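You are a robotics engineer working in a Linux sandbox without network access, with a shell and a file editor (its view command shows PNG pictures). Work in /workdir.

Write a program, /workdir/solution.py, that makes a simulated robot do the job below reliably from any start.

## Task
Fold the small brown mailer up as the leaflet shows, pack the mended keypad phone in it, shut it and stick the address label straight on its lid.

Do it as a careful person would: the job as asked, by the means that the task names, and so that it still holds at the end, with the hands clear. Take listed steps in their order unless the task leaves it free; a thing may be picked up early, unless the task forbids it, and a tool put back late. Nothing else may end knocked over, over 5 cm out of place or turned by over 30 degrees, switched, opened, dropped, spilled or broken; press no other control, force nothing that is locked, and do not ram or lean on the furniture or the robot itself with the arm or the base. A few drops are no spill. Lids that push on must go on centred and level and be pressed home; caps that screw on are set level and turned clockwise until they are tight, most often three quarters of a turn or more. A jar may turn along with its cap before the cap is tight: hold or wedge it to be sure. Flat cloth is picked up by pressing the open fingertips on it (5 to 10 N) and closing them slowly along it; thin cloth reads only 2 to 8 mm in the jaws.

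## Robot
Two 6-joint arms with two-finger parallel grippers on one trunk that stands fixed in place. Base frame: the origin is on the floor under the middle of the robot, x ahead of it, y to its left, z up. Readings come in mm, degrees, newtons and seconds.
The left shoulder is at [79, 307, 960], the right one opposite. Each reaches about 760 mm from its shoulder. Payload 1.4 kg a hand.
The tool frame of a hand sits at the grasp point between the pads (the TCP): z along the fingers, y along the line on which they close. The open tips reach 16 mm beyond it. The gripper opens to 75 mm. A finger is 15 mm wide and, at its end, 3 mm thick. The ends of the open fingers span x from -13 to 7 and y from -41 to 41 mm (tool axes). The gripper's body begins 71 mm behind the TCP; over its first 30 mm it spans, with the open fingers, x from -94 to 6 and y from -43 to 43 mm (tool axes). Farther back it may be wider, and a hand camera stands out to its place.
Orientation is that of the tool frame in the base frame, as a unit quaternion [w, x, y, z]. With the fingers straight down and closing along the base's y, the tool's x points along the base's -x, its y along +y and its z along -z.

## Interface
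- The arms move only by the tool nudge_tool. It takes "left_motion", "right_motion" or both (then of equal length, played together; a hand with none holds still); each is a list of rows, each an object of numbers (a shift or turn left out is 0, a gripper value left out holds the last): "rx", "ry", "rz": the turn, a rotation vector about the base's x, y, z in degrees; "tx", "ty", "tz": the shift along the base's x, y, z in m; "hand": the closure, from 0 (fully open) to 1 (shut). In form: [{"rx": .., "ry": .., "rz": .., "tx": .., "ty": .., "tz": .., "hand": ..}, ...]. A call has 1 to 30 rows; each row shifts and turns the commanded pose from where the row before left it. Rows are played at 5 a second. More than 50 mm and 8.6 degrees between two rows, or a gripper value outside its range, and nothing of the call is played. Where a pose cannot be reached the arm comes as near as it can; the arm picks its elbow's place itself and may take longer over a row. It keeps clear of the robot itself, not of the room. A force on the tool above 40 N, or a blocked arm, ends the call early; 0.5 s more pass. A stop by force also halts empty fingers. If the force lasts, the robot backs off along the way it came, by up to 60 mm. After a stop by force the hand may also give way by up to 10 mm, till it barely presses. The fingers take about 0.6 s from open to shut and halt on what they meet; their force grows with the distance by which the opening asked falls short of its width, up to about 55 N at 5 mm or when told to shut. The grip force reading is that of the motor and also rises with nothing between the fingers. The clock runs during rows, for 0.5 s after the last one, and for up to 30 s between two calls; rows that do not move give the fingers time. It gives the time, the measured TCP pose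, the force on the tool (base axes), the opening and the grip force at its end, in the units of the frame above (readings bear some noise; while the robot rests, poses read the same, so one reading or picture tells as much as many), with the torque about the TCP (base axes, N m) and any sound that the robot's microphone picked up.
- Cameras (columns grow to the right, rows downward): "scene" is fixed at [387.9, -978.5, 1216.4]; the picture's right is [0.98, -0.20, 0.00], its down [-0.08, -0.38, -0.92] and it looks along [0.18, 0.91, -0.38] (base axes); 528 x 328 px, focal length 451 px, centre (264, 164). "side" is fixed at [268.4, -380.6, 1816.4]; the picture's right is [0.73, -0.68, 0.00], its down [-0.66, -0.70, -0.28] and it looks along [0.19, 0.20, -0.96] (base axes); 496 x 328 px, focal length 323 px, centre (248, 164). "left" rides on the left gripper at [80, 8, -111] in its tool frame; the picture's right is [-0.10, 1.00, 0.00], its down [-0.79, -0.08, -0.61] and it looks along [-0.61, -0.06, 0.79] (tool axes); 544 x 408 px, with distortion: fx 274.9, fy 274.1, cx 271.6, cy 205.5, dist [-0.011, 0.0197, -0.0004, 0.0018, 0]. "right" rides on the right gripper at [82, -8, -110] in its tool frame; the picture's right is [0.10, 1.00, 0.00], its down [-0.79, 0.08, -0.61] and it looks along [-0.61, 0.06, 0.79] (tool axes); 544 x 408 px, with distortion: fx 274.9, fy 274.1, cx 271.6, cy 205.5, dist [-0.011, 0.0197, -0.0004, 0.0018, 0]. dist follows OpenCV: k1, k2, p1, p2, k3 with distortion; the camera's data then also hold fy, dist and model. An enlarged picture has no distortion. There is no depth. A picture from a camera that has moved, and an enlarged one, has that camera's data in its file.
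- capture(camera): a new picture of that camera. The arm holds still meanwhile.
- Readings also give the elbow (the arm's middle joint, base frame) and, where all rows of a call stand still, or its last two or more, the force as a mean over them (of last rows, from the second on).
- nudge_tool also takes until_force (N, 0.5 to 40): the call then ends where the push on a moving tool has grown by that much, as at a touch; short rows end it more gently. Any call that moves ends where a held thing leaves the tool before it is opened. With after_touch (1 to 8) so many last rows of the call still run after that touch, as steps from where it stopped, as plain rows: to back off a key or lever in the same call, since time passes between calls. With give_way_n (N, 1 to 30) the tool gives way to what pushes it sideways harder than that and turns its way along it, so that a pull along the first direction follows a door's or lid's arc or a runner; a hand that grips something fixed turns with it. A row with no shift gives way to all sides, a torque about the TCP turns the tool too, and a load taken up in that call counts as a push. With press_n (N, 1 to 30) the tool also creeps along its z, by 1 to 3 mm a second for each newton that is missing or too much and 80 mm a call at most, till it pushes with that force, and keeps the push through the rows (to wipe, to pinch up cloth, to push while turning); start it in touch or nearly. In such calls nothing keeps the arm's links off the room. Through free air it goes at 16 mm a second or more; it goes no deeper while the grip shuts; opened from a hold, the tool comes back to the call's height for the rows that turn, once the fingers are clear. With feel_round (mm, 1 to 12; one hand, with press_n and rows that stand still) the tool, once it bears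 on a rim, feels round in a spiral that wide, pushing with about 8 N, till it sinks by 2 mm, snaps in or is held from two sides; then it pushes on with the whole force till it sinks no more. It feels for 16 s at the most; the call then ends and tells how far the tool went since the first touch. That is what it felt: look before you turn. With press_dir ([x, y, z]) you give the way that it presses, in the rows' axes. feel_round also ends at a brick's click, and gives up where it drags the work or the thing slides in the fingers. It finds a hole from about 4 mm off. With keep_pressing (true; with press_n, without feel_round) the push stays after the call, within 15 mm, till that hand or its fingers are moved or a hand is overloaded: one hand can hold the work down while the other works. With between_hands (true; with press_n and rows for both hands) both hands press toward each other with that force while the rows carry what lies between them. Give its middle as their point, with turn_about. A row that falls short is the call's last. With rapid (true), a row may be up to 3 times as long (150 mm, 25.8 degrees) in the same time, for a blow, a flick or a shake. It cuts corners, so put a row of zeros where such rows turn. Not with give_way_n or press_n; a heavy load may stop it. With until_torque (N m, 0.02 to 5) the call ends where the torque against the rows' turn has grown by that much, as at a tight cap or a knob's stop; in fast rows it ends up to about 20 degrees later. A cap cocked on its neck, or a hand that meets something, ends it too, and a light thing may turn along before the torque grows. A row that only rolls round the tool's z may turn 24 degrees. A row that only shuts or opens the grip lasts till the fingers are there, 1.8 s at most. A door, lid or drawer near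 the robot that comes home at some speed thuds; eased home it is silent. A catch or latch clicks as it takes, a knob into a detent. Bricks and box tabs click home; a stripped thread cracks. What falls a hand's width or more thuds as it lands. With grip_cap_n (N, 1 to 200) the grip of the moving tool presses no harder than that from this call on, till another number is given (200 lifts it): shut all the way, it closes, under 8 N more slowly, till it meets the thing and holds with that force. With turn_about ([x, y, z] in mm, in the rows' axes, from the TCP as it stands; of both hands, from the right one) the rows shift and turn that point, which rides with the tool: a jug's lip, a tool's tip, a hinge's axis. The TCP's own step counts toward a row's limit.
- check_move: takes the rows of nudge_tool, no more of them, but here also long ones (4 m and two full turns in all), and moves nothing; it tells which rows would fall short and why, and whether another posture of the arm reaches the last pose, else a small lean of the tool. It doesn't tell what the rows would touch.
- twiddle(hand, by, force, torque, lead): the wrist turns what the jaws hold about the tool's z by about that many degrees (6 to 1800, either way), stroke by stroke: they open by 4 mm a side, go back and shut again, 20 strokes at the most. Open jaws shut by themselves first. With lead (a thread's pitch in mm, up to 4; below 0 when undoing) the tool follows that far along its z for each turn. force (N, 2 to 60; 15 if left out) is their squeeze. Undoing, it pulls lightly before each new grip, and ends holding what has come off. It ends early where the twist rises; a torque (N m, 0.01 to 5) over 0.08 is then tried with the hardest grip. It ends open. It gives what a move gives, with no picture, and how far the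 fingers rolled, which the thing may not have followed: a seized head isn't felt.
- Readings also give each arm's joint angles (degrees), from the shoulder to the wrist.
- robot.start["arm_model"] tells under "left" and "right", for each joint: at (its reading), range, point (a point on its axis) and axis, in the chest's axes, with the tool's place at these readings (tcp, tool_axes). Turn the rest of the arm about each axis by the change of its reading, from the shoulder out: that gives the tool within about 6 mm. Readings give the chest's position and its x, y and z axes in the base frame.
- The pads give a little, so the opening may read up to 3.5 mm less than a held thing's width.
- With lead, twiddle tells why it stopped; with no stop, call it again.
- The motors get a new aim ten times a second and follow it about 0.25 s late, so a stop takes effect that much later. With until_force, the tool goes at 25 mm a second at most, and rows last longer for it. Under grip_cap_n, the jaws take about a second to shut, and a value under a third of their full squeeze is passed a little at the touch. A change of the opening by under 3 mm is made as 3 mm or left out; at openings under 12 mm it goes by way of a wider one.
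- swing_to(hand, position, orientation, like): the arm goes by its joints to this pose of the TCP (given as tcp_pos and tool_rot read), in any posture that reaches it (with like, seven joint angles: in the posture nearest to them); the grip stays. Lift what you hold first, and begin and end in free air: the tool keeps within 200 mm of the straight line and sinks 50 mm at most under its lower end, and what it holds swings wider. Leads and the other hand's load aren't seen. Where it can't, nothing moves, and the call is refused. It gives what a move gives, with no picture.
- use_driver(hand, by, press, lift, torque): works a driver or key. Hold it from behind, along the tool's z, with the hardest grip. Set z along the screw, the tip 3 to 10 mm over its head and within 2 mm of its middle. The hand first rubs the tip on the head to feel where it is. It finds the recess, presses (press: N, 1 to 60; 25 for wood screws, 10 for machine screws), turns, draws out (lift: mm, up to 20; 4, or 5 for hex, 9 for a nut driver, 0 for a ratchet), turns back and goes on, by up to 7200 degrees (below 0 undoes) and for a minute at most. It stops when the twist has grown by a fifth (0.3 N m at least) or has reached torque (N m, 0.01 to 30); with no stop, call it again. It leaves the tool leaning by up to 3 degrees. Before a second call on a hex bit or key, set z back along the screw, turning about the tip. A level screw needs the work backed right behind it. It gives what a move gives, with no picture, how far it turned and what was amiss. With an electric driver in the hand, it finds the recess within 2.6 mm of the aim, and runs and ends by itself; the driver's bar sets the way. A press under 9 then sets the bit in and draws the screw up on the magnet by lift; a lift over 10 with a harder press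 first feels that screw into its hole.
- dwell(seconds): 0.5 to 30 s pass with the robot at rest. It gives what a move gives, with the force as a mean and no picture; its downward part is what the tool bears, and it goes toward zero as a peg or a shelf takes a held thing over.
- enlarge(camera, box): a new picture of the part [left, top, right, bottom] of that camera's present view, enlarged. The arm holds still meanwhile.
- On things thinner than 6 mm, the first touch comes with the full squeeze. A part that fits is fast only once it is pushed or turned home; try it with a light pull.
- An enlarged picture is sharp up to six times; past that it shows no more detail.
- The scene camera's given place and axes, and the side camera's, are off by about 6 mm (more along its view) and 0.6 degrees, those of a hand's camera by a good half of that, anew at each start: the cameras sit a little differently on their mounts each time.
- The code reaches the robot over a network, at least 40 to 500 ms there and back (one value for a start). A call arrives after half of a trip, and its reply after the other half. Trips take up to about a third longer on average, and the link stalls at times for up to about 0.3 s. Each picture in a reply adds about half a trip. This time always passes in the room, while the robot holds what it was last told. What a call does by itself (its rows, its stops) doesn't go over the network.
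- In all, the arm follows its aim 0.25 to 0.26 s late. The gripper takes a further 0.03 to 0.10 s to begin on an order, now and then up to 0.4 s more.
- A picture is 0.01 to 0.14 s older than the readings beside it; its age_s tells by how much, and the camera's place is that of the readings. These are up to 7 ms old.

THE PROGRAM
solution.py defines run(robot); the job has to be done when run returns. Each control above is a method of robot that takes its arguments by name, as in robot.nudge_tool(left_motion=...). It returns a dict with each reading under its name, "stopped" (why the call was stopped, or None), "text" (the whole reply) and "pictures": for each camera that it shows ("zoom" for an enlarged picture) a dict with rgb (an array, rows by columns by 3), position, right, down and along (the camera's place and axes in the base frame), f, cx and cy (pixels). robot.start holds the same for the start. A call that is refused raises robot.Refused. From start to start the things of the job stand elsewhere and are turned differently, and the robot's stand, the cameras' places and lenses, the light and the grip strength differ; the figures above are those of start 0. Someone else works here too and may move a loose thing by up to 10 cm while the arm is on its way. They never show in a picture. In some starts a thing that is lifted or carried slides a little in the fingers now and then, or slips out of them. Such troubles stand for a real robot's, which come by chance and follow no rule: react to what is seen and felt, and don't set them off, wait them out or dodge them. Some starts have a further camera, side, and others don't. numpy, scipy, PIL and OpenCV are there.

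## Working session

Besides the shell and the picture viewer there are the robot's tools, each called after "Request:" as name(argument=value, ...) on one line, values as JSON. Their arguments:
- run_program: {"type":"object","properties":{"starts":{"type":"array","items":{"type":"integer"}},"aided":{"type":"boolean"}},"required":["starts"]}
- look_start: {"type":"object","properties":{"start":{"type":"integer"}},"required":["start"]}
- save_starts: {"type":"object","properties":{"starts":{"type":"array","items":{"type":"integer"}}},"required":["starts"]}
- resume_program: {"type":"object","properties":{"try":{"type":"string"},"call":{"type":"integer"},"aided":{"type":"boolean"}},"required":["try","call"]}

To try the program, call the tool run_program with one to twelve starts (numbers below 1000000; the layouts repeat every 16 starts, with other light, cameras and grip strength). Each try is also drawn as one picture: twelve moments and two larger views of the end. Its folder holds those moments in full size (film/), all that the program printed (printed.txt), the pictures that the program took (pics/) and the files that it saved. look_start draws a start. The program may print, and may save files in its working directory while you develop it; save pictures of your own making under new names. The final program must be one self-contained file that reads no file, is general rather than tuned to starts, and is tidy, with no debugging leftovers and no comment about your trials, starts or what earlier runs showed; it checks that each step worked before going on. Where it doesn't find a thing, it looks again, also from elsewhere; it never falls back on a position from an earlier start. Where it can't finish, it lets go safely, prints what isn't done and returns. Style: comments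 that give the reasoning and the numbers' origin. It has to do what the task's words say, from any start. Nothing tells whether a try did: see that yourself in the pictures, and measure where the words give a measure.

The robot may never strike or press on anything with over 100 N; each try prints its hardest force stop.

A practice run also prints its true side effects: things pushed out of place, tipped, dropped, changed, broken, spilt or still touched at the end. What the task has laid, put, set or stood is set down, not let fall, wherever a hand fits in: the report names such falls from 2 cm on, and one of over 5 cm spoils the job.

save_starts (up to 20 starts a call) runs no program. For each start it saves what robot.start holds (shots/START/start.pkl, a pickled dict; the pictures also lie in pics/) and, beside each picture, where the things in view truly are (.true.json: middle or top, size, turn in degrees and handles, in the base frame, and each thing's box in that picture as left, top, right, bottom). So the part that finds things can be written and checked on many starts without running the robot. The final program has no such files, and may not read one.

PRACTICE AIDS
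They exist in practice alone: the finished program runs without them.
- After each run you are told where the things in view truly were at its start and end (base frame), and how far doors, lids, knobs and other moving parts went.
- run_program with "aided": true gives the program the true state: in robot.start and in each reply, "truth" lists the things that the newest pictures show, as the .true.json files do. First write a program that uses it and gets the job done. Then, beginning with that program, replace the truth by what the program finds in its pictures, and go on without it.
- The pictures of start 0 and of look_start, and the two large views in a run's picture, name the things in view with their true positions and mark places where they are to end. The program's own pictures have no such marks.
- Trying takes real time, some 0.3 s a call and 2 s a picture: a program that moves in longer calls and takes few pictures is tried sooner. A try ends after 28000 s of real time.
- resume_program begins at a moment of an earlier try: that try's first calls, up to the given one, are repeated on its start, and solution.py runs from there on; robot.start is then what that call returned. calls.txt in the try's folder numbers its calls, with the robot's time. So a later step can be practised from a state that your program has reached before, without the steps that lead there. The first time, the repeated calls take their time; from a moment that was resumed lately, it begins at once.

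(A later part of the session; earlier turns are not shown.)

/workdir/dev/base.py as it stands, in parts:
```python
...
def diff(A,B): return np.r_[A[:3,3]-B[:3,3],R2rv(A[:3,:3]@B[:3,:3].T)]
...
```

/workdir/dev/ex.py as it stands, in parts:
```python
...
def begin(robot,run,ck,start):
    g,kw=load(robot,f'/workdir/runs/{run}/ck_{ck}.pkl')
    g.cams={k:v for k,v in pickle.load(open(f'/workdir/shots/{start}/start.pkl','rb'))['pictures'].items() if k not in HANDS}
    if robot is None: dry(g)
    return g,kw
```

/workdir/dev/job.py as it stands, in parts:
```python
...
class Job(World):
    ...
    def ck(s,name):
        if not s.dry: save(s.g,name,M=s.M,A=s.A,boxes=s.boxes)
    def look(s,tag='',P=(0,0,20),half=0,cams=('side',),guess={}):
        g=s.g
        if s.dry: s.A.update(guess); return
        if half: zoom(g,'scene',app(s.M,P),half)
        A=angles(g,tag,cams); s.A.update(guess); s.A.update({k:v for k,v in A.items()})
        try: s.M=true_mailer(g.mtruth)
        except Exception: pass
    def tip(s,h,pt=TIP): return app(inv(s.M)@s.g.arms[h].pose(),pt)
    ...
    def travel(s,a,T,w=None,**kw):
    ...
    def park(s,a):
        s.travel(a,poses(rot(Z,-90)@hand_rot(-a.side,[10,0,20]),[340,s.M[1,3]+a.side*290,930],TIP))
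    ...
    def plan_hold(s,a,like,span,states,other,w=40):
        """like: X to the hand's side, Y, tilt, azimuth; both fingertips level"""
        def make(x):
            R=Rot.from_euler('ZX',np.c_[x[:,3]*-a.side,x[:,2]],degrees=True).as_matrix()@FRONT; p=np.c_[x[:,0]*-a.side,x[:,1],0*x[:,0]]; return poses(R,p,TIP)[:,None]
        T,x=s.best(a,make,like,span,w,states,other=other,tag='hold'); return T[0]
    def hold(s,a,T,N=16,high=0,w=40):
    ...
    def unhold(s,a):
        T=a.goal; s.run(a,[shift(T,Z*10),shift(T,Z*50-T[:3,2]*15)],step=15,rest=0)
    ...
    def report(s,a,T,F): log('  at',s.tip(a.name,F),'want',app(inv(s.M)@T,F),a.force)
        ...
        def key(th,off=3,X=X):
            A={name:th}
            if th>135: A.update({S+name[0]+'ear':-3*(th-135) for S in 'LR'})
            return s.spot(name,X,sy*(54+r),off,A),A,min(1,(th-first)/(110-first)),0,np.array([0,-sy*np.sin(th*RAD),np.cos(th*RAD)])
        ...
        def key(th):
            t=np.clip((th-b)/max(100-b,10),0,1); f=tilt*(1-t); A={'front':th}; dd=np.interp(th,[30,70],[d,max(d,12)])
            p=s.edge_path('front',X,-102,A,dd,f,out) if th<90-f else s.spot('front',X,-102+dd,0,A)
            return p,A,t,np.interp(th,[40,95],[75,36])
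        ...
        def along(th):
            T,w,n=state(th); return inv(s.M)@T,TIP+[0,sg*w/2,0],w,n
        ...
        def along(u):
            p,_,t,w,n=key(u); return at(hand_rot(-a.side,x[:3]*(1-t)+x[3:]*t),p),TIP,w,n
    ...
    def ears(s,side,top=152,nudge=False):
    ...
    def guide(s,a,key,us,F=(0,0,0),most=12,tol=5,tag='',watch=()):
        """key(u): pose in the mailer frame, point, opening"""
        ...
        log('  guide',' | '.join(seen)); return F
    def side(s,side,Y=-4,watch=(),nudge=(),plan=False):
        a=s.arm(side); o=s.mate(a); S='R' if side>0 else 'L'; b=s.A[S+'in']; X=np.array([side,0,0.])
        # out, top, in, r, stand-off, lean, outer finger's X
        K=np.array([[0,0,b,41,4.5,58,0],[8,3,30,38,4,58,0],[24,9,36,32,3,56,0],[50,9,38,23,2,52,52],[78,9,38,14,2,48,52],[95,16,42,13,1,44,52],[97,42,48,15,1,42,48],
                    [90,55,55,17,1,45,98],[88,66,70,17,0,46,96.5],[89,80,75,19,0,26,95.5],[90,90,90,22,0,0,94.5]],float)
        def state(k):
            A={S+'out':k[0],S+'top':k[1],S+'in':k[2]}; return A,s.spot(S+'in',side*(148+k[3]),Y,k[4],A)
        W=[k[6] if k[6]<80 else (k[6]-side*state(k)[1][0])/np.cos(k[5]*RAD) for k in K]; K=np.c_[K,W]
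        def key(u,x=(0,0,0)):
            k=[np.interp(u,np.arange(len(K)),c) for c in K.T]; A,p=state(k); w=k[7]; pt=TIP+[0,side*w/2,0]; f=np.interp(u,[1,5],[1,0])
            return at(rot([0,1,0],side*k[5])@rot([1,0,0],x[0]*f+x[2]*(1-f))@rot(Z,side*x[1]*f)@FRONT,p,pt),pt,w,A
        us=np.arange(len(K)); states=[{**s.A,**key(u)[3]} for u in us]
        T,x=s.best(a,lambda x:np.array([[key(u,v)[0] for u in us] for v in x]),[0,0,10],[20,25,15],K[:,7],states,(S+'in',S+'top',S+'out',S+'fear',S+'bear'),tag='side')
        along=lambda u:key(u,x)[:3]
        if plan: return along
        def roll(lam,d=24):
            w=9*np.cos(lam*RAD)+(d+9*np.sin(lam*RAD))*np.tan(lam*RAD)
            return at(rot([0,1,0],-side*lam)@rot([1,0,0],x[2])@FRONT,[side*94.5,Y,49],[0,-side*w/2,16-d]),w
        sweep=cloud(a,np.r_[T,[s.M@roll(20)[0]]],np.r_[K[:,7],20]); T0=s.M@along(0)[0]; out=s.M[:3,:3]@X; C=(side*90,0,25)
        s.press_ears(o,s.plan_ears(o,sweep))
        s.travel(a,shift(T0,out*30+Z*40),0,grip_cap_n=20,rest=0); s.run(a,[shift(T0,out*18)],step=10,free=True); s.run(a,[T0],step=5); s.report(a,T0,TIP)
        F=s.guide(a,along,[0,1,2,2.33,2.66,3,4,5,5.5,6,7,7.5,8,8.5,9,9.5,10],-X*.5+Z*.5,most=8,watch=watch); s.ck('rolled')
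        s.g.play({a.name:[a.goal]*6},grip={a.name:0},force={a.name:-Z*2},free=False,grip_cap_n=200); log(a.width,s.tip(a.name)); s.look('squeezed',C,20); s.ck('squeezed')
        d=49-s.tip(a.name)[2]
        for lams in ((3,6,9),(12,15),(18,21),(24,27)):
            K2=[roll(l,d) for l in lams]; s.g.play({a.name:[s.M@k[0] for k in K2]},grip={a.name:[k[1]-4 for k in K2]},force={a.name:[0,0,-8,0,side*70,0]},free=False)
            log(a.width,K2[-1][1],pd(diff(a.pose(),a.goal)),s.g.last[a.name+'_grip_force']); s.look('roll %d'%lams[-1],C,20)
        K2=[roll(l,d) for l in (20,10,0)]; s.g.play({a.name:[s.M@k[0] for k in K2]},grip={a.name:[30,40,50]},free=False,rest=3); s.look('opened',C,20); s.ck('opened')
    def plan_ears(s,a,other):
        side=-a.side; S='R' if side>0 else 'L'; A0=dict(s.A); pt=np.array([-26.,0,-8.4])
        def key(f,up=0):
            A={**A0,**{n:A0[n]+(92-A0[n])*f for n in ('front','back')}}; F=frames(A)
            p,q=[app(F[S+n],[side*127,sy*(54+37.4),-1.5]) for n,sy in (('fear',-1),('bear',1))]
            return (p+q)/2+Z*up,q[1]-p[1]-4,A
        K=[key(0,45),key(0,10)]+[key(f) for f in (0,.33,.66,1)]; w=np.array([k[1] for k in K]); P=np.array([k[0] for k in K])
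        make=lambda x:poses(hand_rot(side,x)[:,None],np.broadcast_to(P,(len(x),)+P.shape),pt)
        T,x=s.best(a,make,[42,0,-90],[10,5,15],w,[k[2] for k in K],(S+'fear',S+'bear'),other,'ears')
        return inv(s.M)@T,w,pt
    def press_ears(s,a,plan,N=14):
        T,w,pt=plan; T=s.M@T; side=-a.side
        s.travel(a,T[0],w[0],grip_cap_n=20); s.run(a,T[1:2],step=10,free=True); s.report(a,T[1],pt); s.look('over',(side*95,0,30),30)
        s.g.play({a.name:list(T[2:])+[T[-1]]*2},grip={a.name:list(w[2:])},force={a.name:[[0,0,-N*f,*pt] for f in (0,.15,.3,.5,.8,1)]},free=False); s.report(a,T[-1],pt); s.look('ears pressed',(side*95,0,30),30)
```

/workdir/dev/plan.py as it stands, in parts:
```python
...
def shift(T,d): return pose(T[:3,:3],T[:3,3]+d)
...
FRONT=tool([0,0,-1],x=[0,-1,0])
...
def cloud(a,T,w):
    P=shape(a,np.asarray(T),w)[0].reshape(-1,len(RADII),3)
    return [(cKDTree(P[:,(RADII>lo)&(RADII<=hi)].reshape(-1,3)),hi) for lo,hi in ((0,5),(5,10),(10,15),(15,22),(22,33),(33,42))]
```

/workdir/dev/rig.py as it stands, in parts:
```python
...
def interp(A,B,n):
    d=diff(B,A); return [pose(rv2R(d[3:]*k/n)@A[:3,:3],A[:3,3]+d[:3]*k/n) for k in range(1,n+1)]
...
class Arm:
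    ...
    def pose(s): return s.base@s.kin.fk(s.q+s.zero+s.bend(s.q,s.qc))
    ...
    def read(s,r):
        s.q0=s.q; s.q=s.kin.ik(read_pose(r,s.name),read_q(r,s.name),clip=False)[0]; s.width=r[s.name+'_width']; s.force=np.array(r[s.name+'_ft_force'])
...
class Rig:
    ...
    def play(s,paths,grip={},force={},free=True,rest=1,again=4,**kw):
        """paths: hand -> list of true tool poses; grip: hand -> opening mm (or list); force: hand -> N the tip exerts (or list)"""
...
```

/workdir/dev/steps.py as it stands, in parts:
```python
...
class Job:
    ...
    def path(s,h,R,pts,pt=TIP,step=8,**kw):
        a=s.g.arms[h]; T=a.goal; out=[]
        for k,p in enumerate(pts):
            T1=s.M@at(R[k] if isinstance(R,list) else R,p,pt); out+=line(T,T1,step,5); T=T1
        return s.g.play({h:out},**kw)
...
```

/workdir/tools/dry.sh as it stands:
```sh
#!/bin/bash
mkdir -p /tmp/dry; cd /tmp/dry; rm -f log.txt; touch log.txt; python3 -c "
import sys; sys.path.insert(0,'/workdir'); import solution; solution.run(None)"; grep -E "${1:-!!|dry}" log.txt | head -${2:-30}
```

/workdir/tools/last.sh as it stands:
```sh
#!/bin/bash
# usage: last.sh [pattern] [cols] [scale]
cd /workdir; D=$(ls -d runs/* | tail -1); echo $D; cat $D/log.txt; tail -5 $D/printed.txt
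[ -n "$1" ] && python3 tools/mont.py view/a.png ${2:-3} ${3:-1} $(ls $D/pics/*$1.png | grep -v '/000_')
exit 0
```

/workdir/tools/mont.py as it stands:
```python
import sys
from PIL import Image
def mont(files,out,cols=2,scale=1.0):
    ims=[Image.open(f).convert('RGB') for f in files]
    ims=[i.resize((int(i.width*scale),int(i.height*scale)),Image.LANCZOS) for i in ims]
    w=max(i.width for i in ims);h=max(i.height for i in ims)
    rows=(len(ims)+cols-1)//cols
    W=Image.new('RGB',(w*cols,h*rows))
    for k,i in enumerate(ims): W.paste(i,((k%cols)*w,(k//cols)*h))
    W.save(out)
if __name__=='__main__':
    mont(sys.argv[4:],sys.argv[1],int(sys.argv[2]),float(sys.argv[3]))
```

Request:
resume_program(try="040_start10", call=314, aided=true)

```text
start 10: the program crashed; ended at 566 s after 65 calls; force stops 0; side effects: post box is still touched; post box left inner is still touched; post box right back ear is still touched; post box right inner is still touched; post box left side is still touched; picture: runs/047_start10/film.png
truly, at the start (base frame, mm): small brown mailer middle [401.0, 29.0, 741.0], turned -82.0 degrees; mended keypad phone middle [525.0, 246.0, 748.0], turned -43.0 degrees; small brown mailer inside top [405.0, 29.0, 743.0], turned -82.0 degrees; address label middle [524.0, -251.0, 815.0], turned -97.0 degrees; small brown mailer left inner wall middle [376.0, 199.0, 741.0], turned to 0.0 degrees (shut 90.0, open 0.0); small brown mailer left wall top middle [380.0, 172.0, 741.0], turned to 0.0 degrees (shut 90.0, open 0.0); label feeder middle [562.0, -256.0, 777.0], turned -97.0 degrees; small brown mailer left front ear middle [309.0, 130.0, 741.0], turned to -0.0 degrees (shut 90.0, open 0.0); small brown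 mailer left outer wall middle [384.0, 145.0, 741.0], turned to 0.0 degrees (shut 90.0, open 0.0); small brown mailer right inner wall middle [425.0, -141.0, 741.0], turned to 0.0 degrees (shut 90.0, open 0.0); small brown mailer right front ear middle [341.0, -94.0, 741.0], turned to -0.0 degrees (shut 90.0, open 0.0); small brown mailer right wall top middle [421.0, -115.0, 741.0], turned to 0.0 degrees (shut 90.0, open 0.0); small brown mailer left back ear middle [461.0, 151.0, 741.0], turned to 0.0 degrees (shut 90.0, open 0.0)
truly, at the end (base frame, mm): small brown mailer middle [414.0, -39.0, 839.0], turned 97.0 degrees; mended keypad phone middle [448.0, 310.0, 748.0], turned 0.0 degrees; small brown mailer inside top [419.0, -38.0, 839.0], turned 97.0 degrees; address label middle [524.0, -251.0, 815.0], turned -97.0 degrees; small brown mailer right outer wall middle [423.0, -53.0, 745.0], turned to 90.4 degrees (shut 90.0, open 0.0); small brown mailer right back ear middle [463.0, -42.0, 748.0], turned to 89.9 degrees (shut 90.0, open 0.0); small brown mailer right wall top middle [434.0, -78.0, 743.0], turned to 0.1 degrees (shut 90.0, open 0.0); small brown mailer right front ear middle [393.0, -68.0, 747.0], turned to 89.9 degrees (shut 90.0, open 0.0); small brown mailer right inner wall middle [445.0, -103.0, 745.0], turned to 9.1 degrees (shut 90.0, open 0.0); small brown mailer back wall middle [481.0, -34.0, 839.0], turned to 67.6 degrees (shut 90.0, open 0.0); small brown mailer front wall middle [372.0, -83.0, 836.0], turned to 84.0 degrees (shut 90.0, open 0.0); small brown mailer right lid wing middle [527.0, -92.0, 748.0], turned to 79.1 degrees (shut 90.0, open 0.0); small brown mailer lid middle [537.0, -85.0, 834.0], turned to -2.3 degrees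 (shut 90.0, open 0.0); small brown mailer left back ear middle [465.0, -57.0, 930.0], turned to 84.4 degrees (shut 90.0, open 0.0); small brown mailer left front ear middle [395.0, -82.0, 927.0], turned to 87.5 degrees (shut 90.0, open 0.0); small brown mailer left outer wall middle [425.0, -68.0, 935.0], turned to 78.7 degrees (shut 90.0, open 0.0)
truly, parts that move: small brown mailer left inner wall turns from 90 (shut) to 0 (open) degrees: 0 at the start, 0 to 35.6 on the way, 20.5 at the end; small brown mailer left wall top turns from 90 (shut) to 0 (open) degrees: 0 at the start, -0.9 to 7.7 on the way, 1.4 at the end; small brown mailer left front ear turns from 90 (shut) to 0 (open) degrees: -0 at the start, -0 to 89.1 on the way, 87.5 at the end; small brown mailer left outer wall turns from 90 (shut) to 0 (open) degrees: 0 at the start, 0 to 90.6 on the way, 78.7 at the end; small brown mailer right inner wall turns from 90 (shut) to 0 (open) degrees: 0 at the start, 0 to 23.8 on the way, 9.1 at the end; small brown mailer right front ear turns from 90 (shut) to 0 (open) degrees: -0 at the start, -0 to 90.8 on the way, 89.9 at the end; small brown mailer right wall top turns from 90 (shut) to 0 (open) degrees: 0 at the start, -3.1 to 0.5 on the way, 0.1 at the end; small brown mailer left back ear turns from 90 (shut) to 0 (open) degrees: 0 at the start, 0 to 90.8 on the way, 84.4 at the end
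Traceback (most recent call last):
  File "solution.py", line 6, in run
    j.side(-1,watch=(5,7,9))
    ~~~~~~^^^^^^^^^^^^^^^^^^
  File "/workdir/dev/job.py", line 285, in side
    K2=[roll(l,d) for l in (20,10,0)]; s.g.play({a.name:[s.M@k[0] for k in K2]},grip={a.name:[30,40,50]},free=False,rest=3); s.look('opened',C,20); s.ck('opened')
                                       ~~~~~~~~^^^^^^^^^^^^^^^^^^^^^^^^^^^^^^^^^^^^^^^^^^^^^^^^^^^^^^^^^^^^^^^^^^^^^^^^^^^^
  File "/workdir/dev/rig.py", line 84, in play
    if a.worst>2: log('  !! %s short by %.0f'%(h,a.worst)); assert a.worst<15
                                                                   ^^^^^^^^^^
AssertionError
```

```bash
cd /workdir && tools/last.sh zoom 4 0.7 | grep -v plan | sed 's/ | seen.*//' | cut -c1-330
```

```text
runs/047_start10
  hold [-21.9  -1.6   3.1] want [-24.   -0.1   0. ] [-2.5  1.6 23.8] [  0.4  -0.7 -14.1]
  follow  94>100(0.7N e-4 p4 f0.7) 136>133(0.3N e2 p5 f1.9) 152>156(1.1N e-2 p5 f2.5)
   [Rbear #324] ([400.0, 39.0, 741.0], -66.0, 0) Lbear=81 Lfear=80 Rbear=154 Rfear=90 Rin=23 Rwing=21 back=71 front=80
   [rest #326] ([400.0, 39.0, 741.0], -66.0, 0) Lbear=81 Lfear=80 Rbear=79 Rfear=90 Rin=23 Rwing=21 back=71 front=80
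== checkpoint ears call 329 t 515.6
  at [93.3  3.5 54.5] want [93.5  3.9 53.7] [-0.4 -0.5  2.1]
   [over #333] ([399.0, 40.0, 741.0], -66.0, 0) Lbear=81 Lfear=80 Rbear=79 Rfear=90 Rin=23 Rwing=21 back=71 front=80 tuck=-1
  at [95.   3.9 42.4] want [94.9  0.8 34.6] [-0.6  0.6 18.8]
   [ears pressed #336] ([400.0, 40.0, 742.0], -66.0, 0) Lbear=81 Lfear=80 Rbear=79 Rfear=90 Rin=23 Rwing=21 back=82 front=84 tuck=-1
  !! travel left {'trunk': -2, 'reach': 17, 'tuck': 29}
  at [-192.    -5.3    7.8] want [-187.8   -4.4    6.2] [ 0.2  9.3 -1.1]
  guide 1.0:F0,0 e1,-1 w0 | 2.0:F1,0 e2,-1 w0 | 2.3:F2,-0 e-1,-2 w0 | 2.7:F2,-1 e0,0 w-1 | 3.0:F2,-1 e3,2 w0 | 4.0:F3,-1 e-0,1 w0 | 5.0:F2,-0 e-1,-1 w0
   [u 5 #348] ([406.0, 30.0, 790.0], -67.0, 31) Lbear=81 Lfear=81 Lout=15 Ltop=1 Rbear=65 Rfear=79 Rin=14 Rout=31 Rwing=21 back=77 front=87
  guide 5.5:F2,-0 e-7,-5 w-1 | 6.0:F1,-0 e-3,-3 w1 | 7.0:F0,-0 e-1,0 w1
   [u 7 #353] ([410.0, 29.0, 798.0], -69.0, 37) Lbear=81 Lfear=81 Lout=11 Ltop=1 Rbear=68 Rfear=81 Rin=15 Rout=37 Rwing=21 back=76 front=87
  guide 7.5:F-0,0 e-0,0 w0 | 8.0:F-0,0 e-3,-1 w1 | 8.5:F-1,0 e-9,-9 w-0 | 8.5:F-2,-0 e5,7 w-0 | 9.0:F-2,1 e-5,-5 w-0
   [u 9 #360] ([412.0, 17.0, 820.0], -70.0, 58) Lbear=81 Lfear=81 Lout=11 Rbear=79 Rfear=84 Rin=12 Rout=57 Rwing=21 back=77 front=85
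  note#364 the left forearm leant on something, up to 4 N
  guide 9.5:F-2,0 e1,-2 w2 | 10.0:F-1,-0 e-5,-5 w-0 | 10.0:F-1,-1 e3,-5 w-0 | 10.0:F-1,-3 e-2,-4 w-0
== checkpoint rolled call 364 t 556.1
0.0 [-84.    3.5  27.9]
   [squeezed #367] ([408.0, 14.0, 823.0], -67.0, 61) Lbear=81 Lfear=84 Lout=61 Rbear=80 Rfear=84 Rin=11 Rout=60 Rwing=21 back=77 front=85
== checkpoint squeezed call 367 t 558.2
  note#368 the left forearm leant on something, up to 8 N
8.0 12.457524972889479 [17.6  0.8 -3.1 -0.1 -3.2  0.7] 0.0
   [roll 9 #370] ([409.0, 1.0, 829.0], -65.0, 71) Lbear=89 Lin=20 Lout=89 Rbear=83 Rfear=86 Rin=9 Rout=70 Rtop=-1 Rwing=21 back=77 front=85
  note#371 the left forearm leant on something, up to 10 N
11.0 14.977011515018354 [30.4 -7.6  4.9 -2.9 -5.7  1. ] 0.1
   [roll 15 #373] ([412.0, -15.0, 833.0], -65.0, 79) Lbear=90 Lin=20 Lout=90 Rbear=86 Rfear=87 Rin=7 Rout=79 Rtop=-3 Rwing=38 back=75 front=84 lid=-1
  note#374 the left forearm leant on something, up to 13 N | stopped in row 3 (left hand): the arm was blocked (forearm on something outside); the commanded pose is now the measured one
14.0 17.74814219845057 [0. 0. 0. 0. 0. 0.] 0.0
   [roll 21 #376] ([414.0, -31.0, 835.0], 143.0, 90) Lbear=88 Lfear=89 Lout=87 Rbear=89 Rfear=89 Rin=8 Rout=90 Rtop=-2 Rwing=73 back=67 front=84 lid=-2
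  note#377 left hand out of reach, approached as far as the arm can: row 3 (row 3: the arm would meet the other arm; short by 5.0 mm and 5.0 degrees) | the left forearm leant on something, up to 5 N
14.0 20.862948322960612 [-76.9 143.   16.3  -9.6   5.9 135.9] 0.1
   [roll 27 #379] ([414.0, -39.0, 839.0], 97.0, 94) Lbear=84 Lfear=87 Lout=78 Rbear=89 Rfear=89 Rin=9 Rout=90 Rwing=79 back=67 front=84 lid=-2
  !! left short by 31
                                       ~~~~~~~~^^^^^^^^^^^^^^^^^^^^^^^^^^^^^^^^^^^^^^^^^^^^^^^^^^^^^^^^^^^^^^^^^^^^^^^^^^^^
  File "/workdir/dev/rig.py", line 84, in play
    if a.worst>2: log('  !! %s short by %.0f'%(h,a.worst)); assert a.worst<15
                                                                   ^^^^^^^^^^
AssertionError
```

View /workdir/view/a.png

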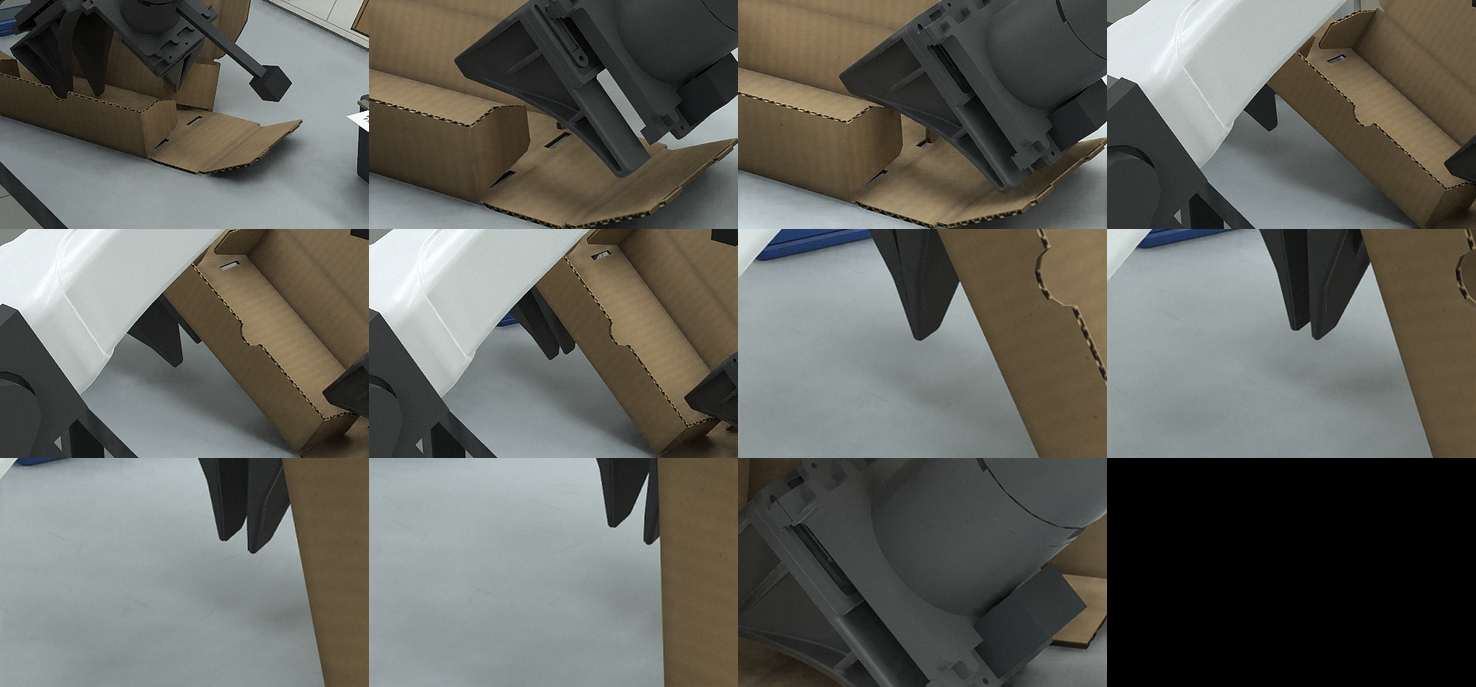

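```bash
cd /workdir && cat > solution.py <<'E'
import sys; sys.path.insert(0,'/workdir/dev')
from job import *
def run(robot):
    g,kw=begin(robot,'046_start10','down',10); j=s=Job(g,**kw); a=g.left; side=-1; C=(-90,0,25)
    g.play({a.name:[a.goal]*3},force={a.name:-Z*5},free=False); L=inv(s.M)@a.pose(); p=s.tip(a.name); d=49-p[2]
    def roll(lam):
        w=9*np.cos(lam*RAD)+(d+9*np.sin(lam*RAD))*np.tan(lam*RAD)
        return at(rot([0,1,0],-side*lam)@L[:3,:3],app(L,[0,-side*4.5,16-d]),[0,-side*w/2,16-d]),w
    for lams in ((3,6),(9,12),(15,18),(21,24)):
        K2=[roll(l) for l in lams]; s.g.play({a.name:[s.M@k[0] for k in K2]},grip={a.name:[k[1]-4 for k in K2]},force={a.name:[0,0,-8,0,side*70,0]},free=False)
        log(a.width,K2[-1][1],pd(diff(a.pose(),a.goal)),s.g.last[a.name+'_grip_force']); s.look('roll %d'%lams[-1],C,18,cams=('side','left'))
    K2=[roll(l) for l in (20,10,0)]; s.g.play({a.name:[s.M@k[0] for k in K2]},grip={a.name:[30,40,50]},free=False,rest=3); s.look('opened',C,20); s.ck('opened')
E
tools/dry.sh 'plan|!!|room|aim|want|dry|Lin'
```

```text
  dry #401 gap 15 (84,82) margins 27 41 [ 38.6  48.9  84.4  61.1 115.6  58.7] [15.1 61.  76.8 47.4 42.6 72.7]
```

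Request:
resume_program(try="046_start10", call=396, aided=true)

```text
start 10: the program ran to its end; ended at 594 s after 20 calls; force stops 0; side effects: post box right front ear is still touched; post box lid is still touched; post box right dust is still touched; post box right back ear is still touched; picture: runs/048_start10/film.png
truly, at the start (base frame, mm): small brown mailer middle [401.0, 29.0, 741.0], turned -82.0 degrees; mended keypad phone middle [525.0, 246.0, 748.0], turned -43.0 degrees; small brown mailer inside top [405.0, 29.0, 743.0], turned -82.0 degrees; address label middle [524.0, -251.0, 815.0], turned -97.0 degrees; small brown mailer left inner wall middle [376.0, 199.0, 741.0], turned to 0.0 degrees (shut 90.0, open 0.0); small brown mailer left wall top middle [380.0, 172.0, 741.0], turned to 0.0 degrees (shut 90.0, open 0.0); label feeder middle [562.0, -256.0, 777.0], turned -97.0 degrees; small brown mailer left front ear middle [309.0, 130.0, 741.0], turned to -0.0 degrees (shut 90.0, open 0.0); small brown mailer left outer wall middle [384.0, 145.0, 741.0], turned to 0.0 degrees (shut 90.0, open 0.0); small brown mailer right inner wall middle [425.0, -141.0, 741.0], turned to 0.0 degrees (shut 90.0, open 0.0); small brown mailer right front ear middle [341.0, -94.0, 741.0], turned to -0.0 degrees (shut 90.0, open 0.0); small brown mailer right wall top middle [421.0, -115.0, 741.0], turned to 0.0 degrees (shut 90.0, open 0.0); small brown mailer left back ear middle [461.0, 151.0, 741.0], turned to 0.0 degrees (shut 90.0, open 0.0)
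truly, at the end (base frame, mm): small brown mailer middle [408.0, 40.0, 745.0], turned -72.0 degrees; mended keypad phone middle [448.0, 310.0, 748.0], turned 0.0 degrees; small brown mailer inside top [412.0, 41.0, 746.0], turned -72.0 degrees; address label middle [524.0, -251.0, 815.0], turned -97.0 degrees; small brown mailer left front ear middle [352.0, 115.0, 770.0], turned to 89.5 degrees (shut 90.0, open 0.0); small brown mailer left inner wall middle [381.0, 121.0, 774.0], turned to 101.0 degrees (shut 90.0, open 0.0); small brown mailer left outer wall middle [379.0, 127.0, 773.0], turned to 89.5 degrees (shut 90.0, open 0.0); small brown mailer left wall top middle [380.0, 123.0, 797.0], turned to 78.0 degrees (shut 90.0, open 0.0); small brown mailer right front ear middle [410.0, -63.0, 763.0], turned to 72.7 degrees (shut 90.0, open 0.0); small brown mailer right back ear middle [484.0, -52.0, 764.0], turned to 30.2 degrees (shut 90.0, open 0.0); small brown mailer left back ear middle [410.0, 134.0, 772.0], turned to 89.5 degrees (shut 90.0, open 0.0); small brown mailer right outer wall middle [446.0, -72.0, 742.0], turned to 2.3 degrees (shut 90.0, open 0.0); small brown mailer right wall top middle [454.0, -98.0, 742.0], turned to -0.8 degrees (shut 90.0, open 0.0); small brown mailer right lid wing middle [493.0, -40.0, 843.0], turned to 18.1 degrees (shut 90.0, open 0.0); small brown mailer right inner wall middle [462.0, -122.0, 749.0], turned to 19.0 degrees (shut 90.0, open 0.0); small brown mailer front wall middle [358.0, 22.0, 769.0], turned to 91.7 degrees (shut 90.0, open 0.0)
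truly, parts that move: small brown mailer left inner wall turns from 90 (shut) to 0 (open) degrees: 0 at the start, 0 to 108.8 on the way, 101 at the end; small brown mailer left wall top turns from 90 (shut) to 0 (open) degrees: 0 at the start, 0 to 79.4 on the way, 78 at the end; small brown mailer left front ear turns from 90 (shut) to 0 (open) degrees: -0 at the start, -0 to 90.1 on the way, 89.5 at the end; small brown mailer left outer wall turns from 90 (shut) to 0 (open) degrees: 0 at the start, 0 to 90.6 on the way, 89.5 at the end; small brown mailer right inner wall turns from 90 (shut) to 0 (open) degrees: 0 at the start, 0 to 19.9 on the way, 19 at the end; small brown mailer right front ear turns from 90 (shut) to 0 (open) degrees: -0 at the start, -0 to 86.6 on the way, 72.7 at the end; small brown mailer right wall top turns from 90 (shut) to 0 (open) degrees: 0 at the start, -0.8 to 0 on the way, -0.8 at the end; small brown mailer left back ear turns from 90 (shut) to 0 (open) degrees: 0 at the start, 0 to 91.3 on the way, 89.5 at the end
```

```bash
cd /workdir && tools/last.sh zoom 3 0.8 | grep -v plan | sed 's/ | seen.*//' | cut -c1-330
```

```text
runs/048_start10
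10.3 11.511981317063848 [-0.6 -0.5  0.2 -0.1  0.6  0.8] 22.9
   [roll 6 #401] ([404.0, 30.0, 741.0], -67.0, 0) Lbear=90 Lfear=90 Lin=102 Lout=90 Ltop=78 Lwing=-1 Rbear=50 Rfear=86 Rwing=21 back=82
13.3 14.180890588503525 [-3.8  0.2 -6.7 -0.1  1.4  0.6] 31.8
   [roll 12 #405] ([404.0, 32.0, 745.0], -68.0, 2) Lbear=90 Lfear=90 Lin=103 Lout=90 Ltop=77 Rbear=46 Rfear=84 Rin=19 Rout=2 Rwing=21 back=83
16.5 17.075455257796932 [-4.1 -1.2 -4.8 -0.8  1.4  1.1] 32.0
   [roll 18 #409] ([405.0, 33.0, 745.0], -68.0, 2) Lbear=90 Lfear=90 Lin=101 Lout=90 Ltop=78 Rbear=45 Rfear=83 Rin=19 Rout=2 Rwing=21 back=83
  note#410 heard: click, click
20.0 20.28264910381518 [-4.2 -2.3 -1.5 -0.9  1.5  1.5] 33.6
   [roll 24 #413] ([405.0, 33.0, 747.0], -68.0, 3) Lbear=90 Lfear=90 Lin=101 Lout=90 Ltop=79 Rbear=45 Rfear=83 Rin=19 Rout=3 Rwing=21 back=83
   [opened #416] ([408.0, 40.0, 745.0], -72.0, 2) Lbear=89 Lfear=89 Lin=101 Lout=89 Ltop=78 Rbear=30 Rfear=72 Rin=19 Rout=2 Rwing=18 front=91
== checkpoint opened call 416 t 593.8
```

View /workdir/view/a.png

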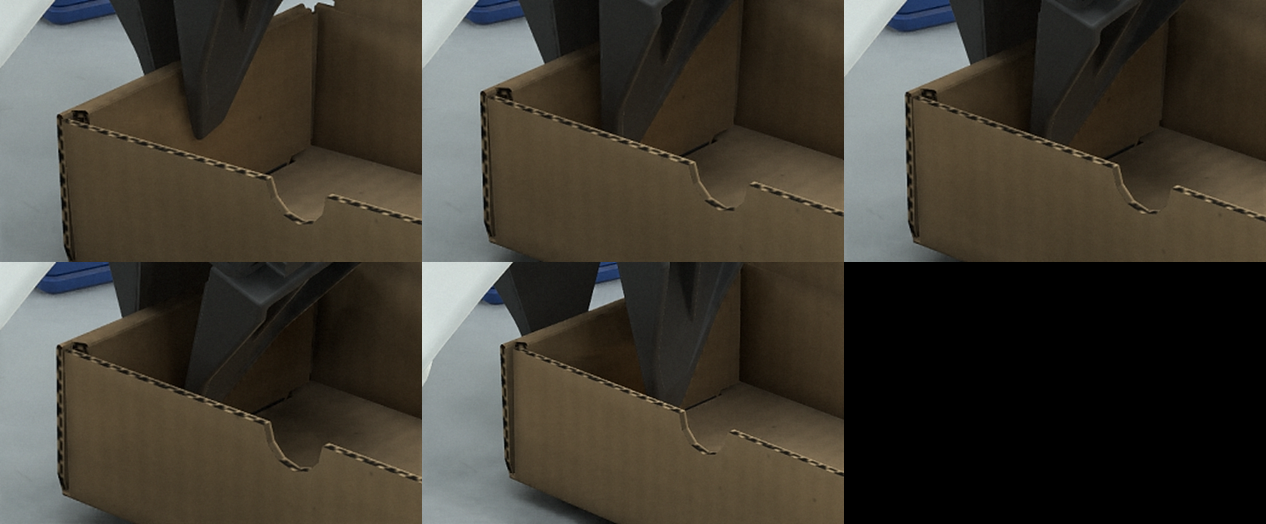

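```bash
cd /workdir && for d in runs/00[2-6]* runs/04[4-8]*; do echo $d $(stat -c '%w' $d | cut -c12-19) $(ls -l --time-style=full-iso $d/film.png | awk '{print substr($7,1,8)}') $(wc -l < $d/calls.txt) $(ls $d/pics/*.png | wc -l); done; nproc; free -g | head -2
```

```text
runs/002_start5 17:14:06 00:00:00 1 5
runs/003_start5 17:14:28 00:00:00 13 17
runs/004_start0 17:17:40 00:00:00 49 14
runs/005_start10 17:19:40 00:00:00 126 64
runs/005_start13 17:19:40 00:00:00 126 64
runs/005_start14 17:19:40 00:00:00 126 64
runs/006_start10 17:28:33 00:00:00 120 18
runs/044_start10 21:32:33 00:00:00 392 19
runs/045_start10 21:37:23 00:00:00 391 19
runs/046_start10 21:40:00 00:00:00 408 22
runs/047_start10 21:43:22 00:00:00 379 24
runs/048_start10 21:46:22 00:00:00 416 15
2
               total        used        free      shared  buff/cache   available
Mem:               3           0           3           0           0           3
```

```bash
cd /workdir && python3 - <<'E'
s=open('dev/job.py').read()
i=s.index("        if plan: return along"); k=s.index("    def plan_ears")
s=s[:i]+'''        if plan: return along
        H=s.plan_hold(o,[20,-4,25,60],[25,10,25,60],[s.A],cloud(a,T[:9],K[:9,7]),30); T0=s.M@along(0)[0]; out=s.M[:3,:3]@X; C=(side*90,0,25)
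        s.hold(o,H,w=30)
        s.travel(a,shift(T0,out*30+Z*40),0,grip_cap_n=20,rest=0); s.run(a,[shift(T0,out*18)],step=10,free=True); s.run(a,[T0],step=5); s.report(a,T0,TIP)
        F=s.guide(a,along,[0,1,2,2.33,2.66,3,4,5,5.5,6,7,7.5,8],-X*.5+Z*.5,most=8,watch=watch); s.A.update(key(8)[3]); s.ck('half'); s.unhold(o)
        if rails: s.look('unheld'); s.press_ears(o,s.plan_ears(o,cloud(a,[s.M@along(u)[0] for u in (8,9,10)],30)),24)
        else: s.park(o)
        s.look('before',C,20); K2=[along(u) for u in np.linspace(8,10,9)[1:]]
        s.g.play({a.name:[s.M@k[0] for k in K2]},grip={a.name:[max(k[2],14) for k in K2]},force={a.name:-Z*4},free=False); s.look('upright',C,20)
        s.latch(a,side,C)
        if rails: s.unhold(o); s.park(o)
    def latch(s,a,side,C):
        s.g.play({a.name:[a.goal]*6},grip={a.name:0},force={a.name:-Z*3},free=False,grip_cap_n=50); log(a.width,s.tip(a.name)); s.look('squeezed',C,20); s.ck('squeezed')
        L=inv(s.M)@a.pose(); d=49-s.tip(a.name)[2]
        def roll(lam):
            w=9*np.cos(lam*RAD)+(d+9*np.sin(lam*RAD))*np.tan(lam*RAD)
            return s.M@at(rot([0,1,0],-side*lam)@L[:3,:3],app(L,[0,-side*4.5,16-d]),[0,-side*w/2,16-d])
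        for lams in ((3,6),(9,12),(15,18)):
            r=s.g.play({a.name:[roll(l) for l in lams]},force={a.name:[0,0,-10,0,side*min(80,lams[1]*10),0]},free=False,grip_cap_n=35)
            log(a.width,pd(diff(a.pose(),a.goal)),s.g.last[a.name+'_grip_force']); s.look('roll %d'%lams[-1],C,20)
        s.g.play({a.name:[roll(l) for l in (12,6,0)]},grip={a.name:[30,40,50]},free=False,rest=2); s.look('opened',C,20); s.ck('opened')
    def slide(s,a,goal):
        side=-a.side; G=at(rot([1,0,0],10)@FRONT,[side*90,-4,26]); T=s.M@G
        if np.linalg.norm(a.tip()-app(T,TIP))>25: s.travel(a,shift(T,Z*50),50,grip_cap_n=20,rest=0)
        s.run(a,[T],step=10); s.g.play({a.name:[T]*6},grip={a.name:0},free=False,grip_cap_n=20); log('  gripped',a.width)
        n=int(max(np.linalg.norm((goal@G)[:3,3]-T[:3,3])/15,np.linalg.norm(diff(goal,s.M)[3:])/RAD/4,2))
        s.g.play({a.name:[m@G for m in interp(s.M,goal,n)]},force={a.name:-Z},free=False); s.M=goal
        s.g.play({a.name:[a.goal]*3},grip={a.name:50},free=False); s.run(a,[shift(a.goal,Z*55)],step=14); s.look('slid')
'''+s[k:]
s=s.replace("def side(s,side,Y=-4,watch=(),nudge=(),plan=False)","def side(s,side,Y=-4,watch=(),rails=False,plan=False)")
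open('dev/job.py','w').write(s)
E
cat > solution.py <<'E'
import sys; sys.path.insert(0,'/workdir/dev')
from job import *
def run(robot):
    g,kw=begin(robot,'048_start10','opened',10); j=Job(g,**kw); j.A.update(Rin=20)
    j.unhold(g.right); j.park(g.right); j.look('free',cams=('side','right'))
    j.slide(g.left,pose(rot(Z,-98),[405,90,743]))
    j.ears(1); j.park(g.left); j.ck('ears')
    j.side(1,watch=(5,7))
E
tools/dry.sh 'plan|!!|room|aim|want|dry|Lin'
```

```text
  plan Rbear right [ 42  13 106  32  26  68] {'Rfear': 8, 'Rwing': 9, 'label': 14}
  plan hold left [18  6 40 64] {'front': 4, 'Lin': 4, 'other': 4}
  hold [-15.9   8.2   4.8] want [-18.1   5.8   0. ] [0. 0. 0.] [  1.9  -1.5 -18.9]
  dry #431 gap 11 (58,61) margins 52 62 [ 19.9  33.9 123.4  -4.3  59.9 -46.6] [ 42.   38.1 113.  -11.6  85.  -21.4]
  dry #432 gap 8 (58,61) margins 52 63 [ 19.9  33.9 123.4  -4.3  59.9 -46.6] [ 42.1  38.5 112.1 -11.2  85.5 -20.3]
  plan side right [ 4  2 22] {'Rwing': 10, 'Rtop': 12, 'Rout': 12}
  plan hold left [17 -1 25 21] {'lid': 10, 'front': 11, 'tuck': 14}
  hold [-17.5   1.3   3.2] want [-17.3  -1.2  -0. ] [0. 0. 0.] [  1.5  -0.9 -17.6]
  at [189.4  -3.6   7. ] want [188.6  -4.    6.9] [0. 0. 0.]
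```

Request:
resume_program(try="048_start10", call=416, aided=true)

```text
start 10: the program ran to its end; ended at 694 s after 73 calls; force stops 0; side effects: none; picture: runs/049_start10/film.png
truly, at the start (base frame, mm): small brown mailer middle [401.0, 29.0, 741.0], turned -82.0 degrees; mended keypad phone middle [525.0, 246.0, 748.0], turned -43.0 degrees; small brown mailer inside top [405.0, 29.0, 743.0], turned -82.0 degrees; address label middle [524.0, -251.0, 815.0], turned -97.0 degrees; small brown mailer left inner wall middle [376.0, 199.0, 741.0], turned to 0.0 degrees (shut 90.0, open 0.0); small brown mailer left wall top middle [380.0, 172.0, 741.0], turned to 0.0 degrees (shut 90.0, open 0.0); label feeder middle [562.0, -256.0, 777.0], turned -97.0 degrees; small brown mailer left front ear middle [309.0, 130.0, 741.0], turned to -0.0 degrees (shut 90.0, open 0.0); small brown mailer left outer wall middle [384.0, 145.0, 741.0], turned to 0.0 degrees (shut 90.0, open 0.0); small brown mailer right inner wall middle [425.0, -141.0, 741.0], turned to 0.0 degrees (shut 90.0, open 0.0); small brown mailer right front ear middle [341.0, -94.0, 741.0], turned to -0.0 degrees (shut 90.0, open 0.0); small brown mailer right wall top middle [421.0, -115.0, 741.0], turned to 0.0 degrees (shut 90.0, open 0.0); small brown mailer left back ear middle [461.0, 151.0, 741.0], turned to 0.0 degrees (shut 90.0, open 0.0)
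truly, at the end (base frame, mm): small brown mailer middle [373.0, 118.0, 741.0], turned -71.0 degrees; mended keypad phone middle [448.0, 310.0, 748.0], turned 0.0 degrees; small brown mailer inside top [377.0, 119.0, 743.0], turned -71.0 degrees; address label middle [524.0, -251.0, 815.0], turned -97.0 degrees; small brown mailer right front ear middle [375.0, 15.0, 764.0], turned to 70.7 degrees (shut 90.0, open 0.0); small brown mailer right outer wall middle [411.0, 7.0, 743.0], turned to 2.5 degrees (shut 90.0, open 0.0); small brown mailer right wall top middle [420.0, -19.0, 744.0], turned to 2.8 degrees (shut 90.0, open 0.0); small brown mailer right inner wall middle [424.0, -33.0, 765.0], turned to 56.8 degrees (shut 90.0, open 0.0); small brown mailer right back ear middle [435.0, 37.0, 765.0], turned to 74.1 degrees (shut 90.0, open 0.0); small brown mailer front wall middle [323.0, 100.0, 765.0], turned to 91.5 degrees (shut 90.0, open 0.0); small brown mailer right lid wing middle [453.0, 42.0, 844.0], turned to 23.3 degrees (shut 90.0, open 0.0); small brown mailer back wall middle [425.0, 135.0, 766.0], turned to 88.2 degrees (shut 90.0, open 0.0); small brown mailer lid middle [428.0, 136.0, 842.0], turned to -0.8 degrees (shut 90.0, open 0.0); small brown mailer left lid wing middle [396.0, 230.0, 843.0], turned to -1.4 degrees (shut 90.0, open 0.0); small brown mailer left inner wall middle [345.0, 199.0, 767.0], turned to 101.7 degrees (shut 90.0, open 0.0); small brown mailer left front ear middle [315.0, 193.0, 764.0], turned to 89.5 degrees (shut 90.0, open 0.0)
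truly, parts that move: small brown mailer left inner wall turns from 90 (shut) to 0 (open) degrees: 0 at the start, 0 to 108.8 on the way, 101.7 at the end; small brown mailer left wall top turns from 90 (shut) to 0 (open) degrees: 0 at the start, 0 to 79.4 on the way, 77.3 at the end; small brown mailer left front ear turns from 90 (shut) to 0 (open) degrees: -0 at the start, -0 to 90 on the way, 89.5 at the end; small brown mailer left outer wall turns from 90 (shut) to 0 (open) degrees: 0 at the start, 0 to 90.6 on the way, 89.5 at the end; small brown mailer right inner wall turns from 90 (shut) to 0 (open) degrees: 0 at the start, 0 to 107.3 on the way, 56.8 at the end; small brown mailer right front ear turns from 90 (shut) to 0 (open) degrees: -0 at the start, -0 to 90.4 on the way, 70.7 at the end; small brown mailer right wall top turns from 90 (shut) to 0 (open) degrees: 0 at the start, -0.8 to 16.7 on the way, 2.8 at the end; small brown mailer left back ear turns from 90 (shut) to 0 (open) degrees: 0 at the start, 0 to 90.1 on the way, 89.5 at the end
```

```bash
cd /workdir && tools/last.sh zoom 4 0.65 | grep -v plan | sed 's/ | seen.*//' | cut -c1-330
```

```text
runs/049_start10
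   [free #420] ([409.0, 43.0, 742.0], -73.0, 0) Lbear=89 Lfear=89 Lin=101 Lout=89 Ltop=78 Lwing=-1 Rbear=46 Rfear=71 Rwing=20 back=87 front=91 lid=-1 tuck=-1
  gripped 14.2
   [slid #426] ([426.0, 84.0, 741.0], -99.0, 0) Lfear=89 Lin=101 Lout=89 Ltop=77 Lwing=-1 Rbear=47 Rfear=71 Rwing=20 back=88 front=91 lid=-1 tuck=-1
  hold [-29.2   1.4   4.2] want [-31.6  -1.1   0. ] [-1.4  1.  21.4] [  0.6  -0.6 -14.1]
  follow  81>94(0.7N e-9 p3 f-0.3) 123>134(0.3N e-8 p8 f-2.2) 152>146(0.2N e2 p4 f-1.3)
   [Rbear #436] ([426.0, 85.0, 741.0], -98.0, 0) Lfear=89 Lin=101 Lout=89 Ltop=77 Rbear=140 Rfear=71 Rin=19 Rwing=20 back=88 front=89
   [rest #438] ([426.0, 85.0, 741.0], -98.0, 0) Lfear=89 Lin=101 Lout=89 Ltop=77 Rbear=74 Rfear=71 Rin=19 Rwing=20 back=88 front=89
== checkpoint ears call 441 t 641.4
  hold [-19.9  -6.2   2. ] want [-19.5  -3.9  -0. ] [-3.5  2.9 22.3] [  1.7  -0.5 -17.3]
  at [185.5   1.4   7. ] want [188.7  -4.    6.2] [-2.8 -1.7  2.5]
  guide 1.0:F-0,0 e1,3 w0 | 2.0:F0,1 e-2,6 w0 | 2.3:F0,2 e-3,5 w0 | 2.7:F0,2 e1,-2 w0 | 3.0:F0,2 e-1,1 w-0 | 4.0:F0,2 e-10,4 w-0 | 4.0:F-1,2 e-7,5 w-0 | 5.0:F-2,1 e12,-10 w-0 | 5.0:F-1,2 e9,-7 w-0 | 5.0:F0,2 e5,-5 w-0
   [u 5 #459] ([424.0, 86.0, 741.0], -98.0, 0) Lfear=89 Lin=101 Lout=89 Ltop=77 Rbear=74 Rfear=76 Rin=64 Rout=4 Rtop=4 Rwing=20 back=88 front=87
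  guide 5.5:F1,2 e7,-11 w2 | 5.5:F1,1 e2,-5 w2 | 6.0:F1,1 e1,-4 w1 | 7.0:F0,0 e-2,3 w2
   [u 7 #465] ([424.0, 86.0, 741.0], -98.0, 0) Lfear=89 Lin=101 Lout=89 Ltop=77 Rbear=74 Rfear=84 Rin=61 Rout=3 Rtop=3 Rwing=20 back=88 front=87
  guide 7.5:F1,0 e1,-1 w-0 | 8.0:F1,0 e1,-1 w1
== checkpoint half call 467 t 675.1
   [before #471] ([424.0, 86.0, 741.0], -98.0, 0) Lin=101 Ltop=77 Rbear=74 Rfear=90 Rin=61 Rout=3 Rtop=3 Rwing=20 back=88 front=87 tuck=-1
   [upright #474] ([379.0, 100.0, 741.0], -69.0, 0) Lfear=89 Lin=101 Ltop=77 Rbear=74 Rfear=69 Rin=56 Rout=2 Rtop=2 Rwing=23 back=88 front=89 lid=-1
2.1 [105.1 -17.6  15.5]
   [squeezed #477] ([381.0, 105.0, 743.0], -67.0, 1) Lfear=89 Lin=101 Ltop=77 Rbear=74 Rfear=59 Rin=56 Rout=2 Rtop=2 Rwing=23 back=88 front=89
== checkpoint squeezed call 477 t 685.4
3.8 [-7.4  0.8 -3.4  1.1  2.9  0.2] 34.5
   [roll 6 #480] ([379.0, 104.0, 741.0], -69.0, 0) Lfear=89 Lin=101 Ltop=77 Rbear=74 Rfear=61 Rin=56 Rout=2 Rtop=2 Rwing=23 back=88 front=91
5.8 [-9.5  5.9 -3.9  2.   3.9  0.4] 33.4
   [roll 12 #483] ([375.0, 109.0, 741.0], -70.0, 0) Lfear=89 Lin=101 Lwing=-1 Rbear=74 Rfear=58 Rin=56 Rout=2 Rtop=2 Rwing=23 back=88 front=91
8.8 [-8.1  3.  -3.5  1.3  3.5  0.2] 32.4
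   [roll 18 #486] ([373.0, 114.0, 741.0], -71.0, 0) Lfear=89 Lin=101 Lwing=-1 Rbear=74 Rfear=54 Rin=56 Rout=2 Rtop=2 Rwing=23 back=88 front=91
   [opened #489] ([373.0, 118.0, 741.0], -71.0, 0) Lfear=89 Lin=101 Lwing=-1 Rbear=74 Rfear=70 Rin=56 Rout=2 Rtop=2 Rwing=23 back=88 front=91
== checkpoint opened call 489 t 693.4
```

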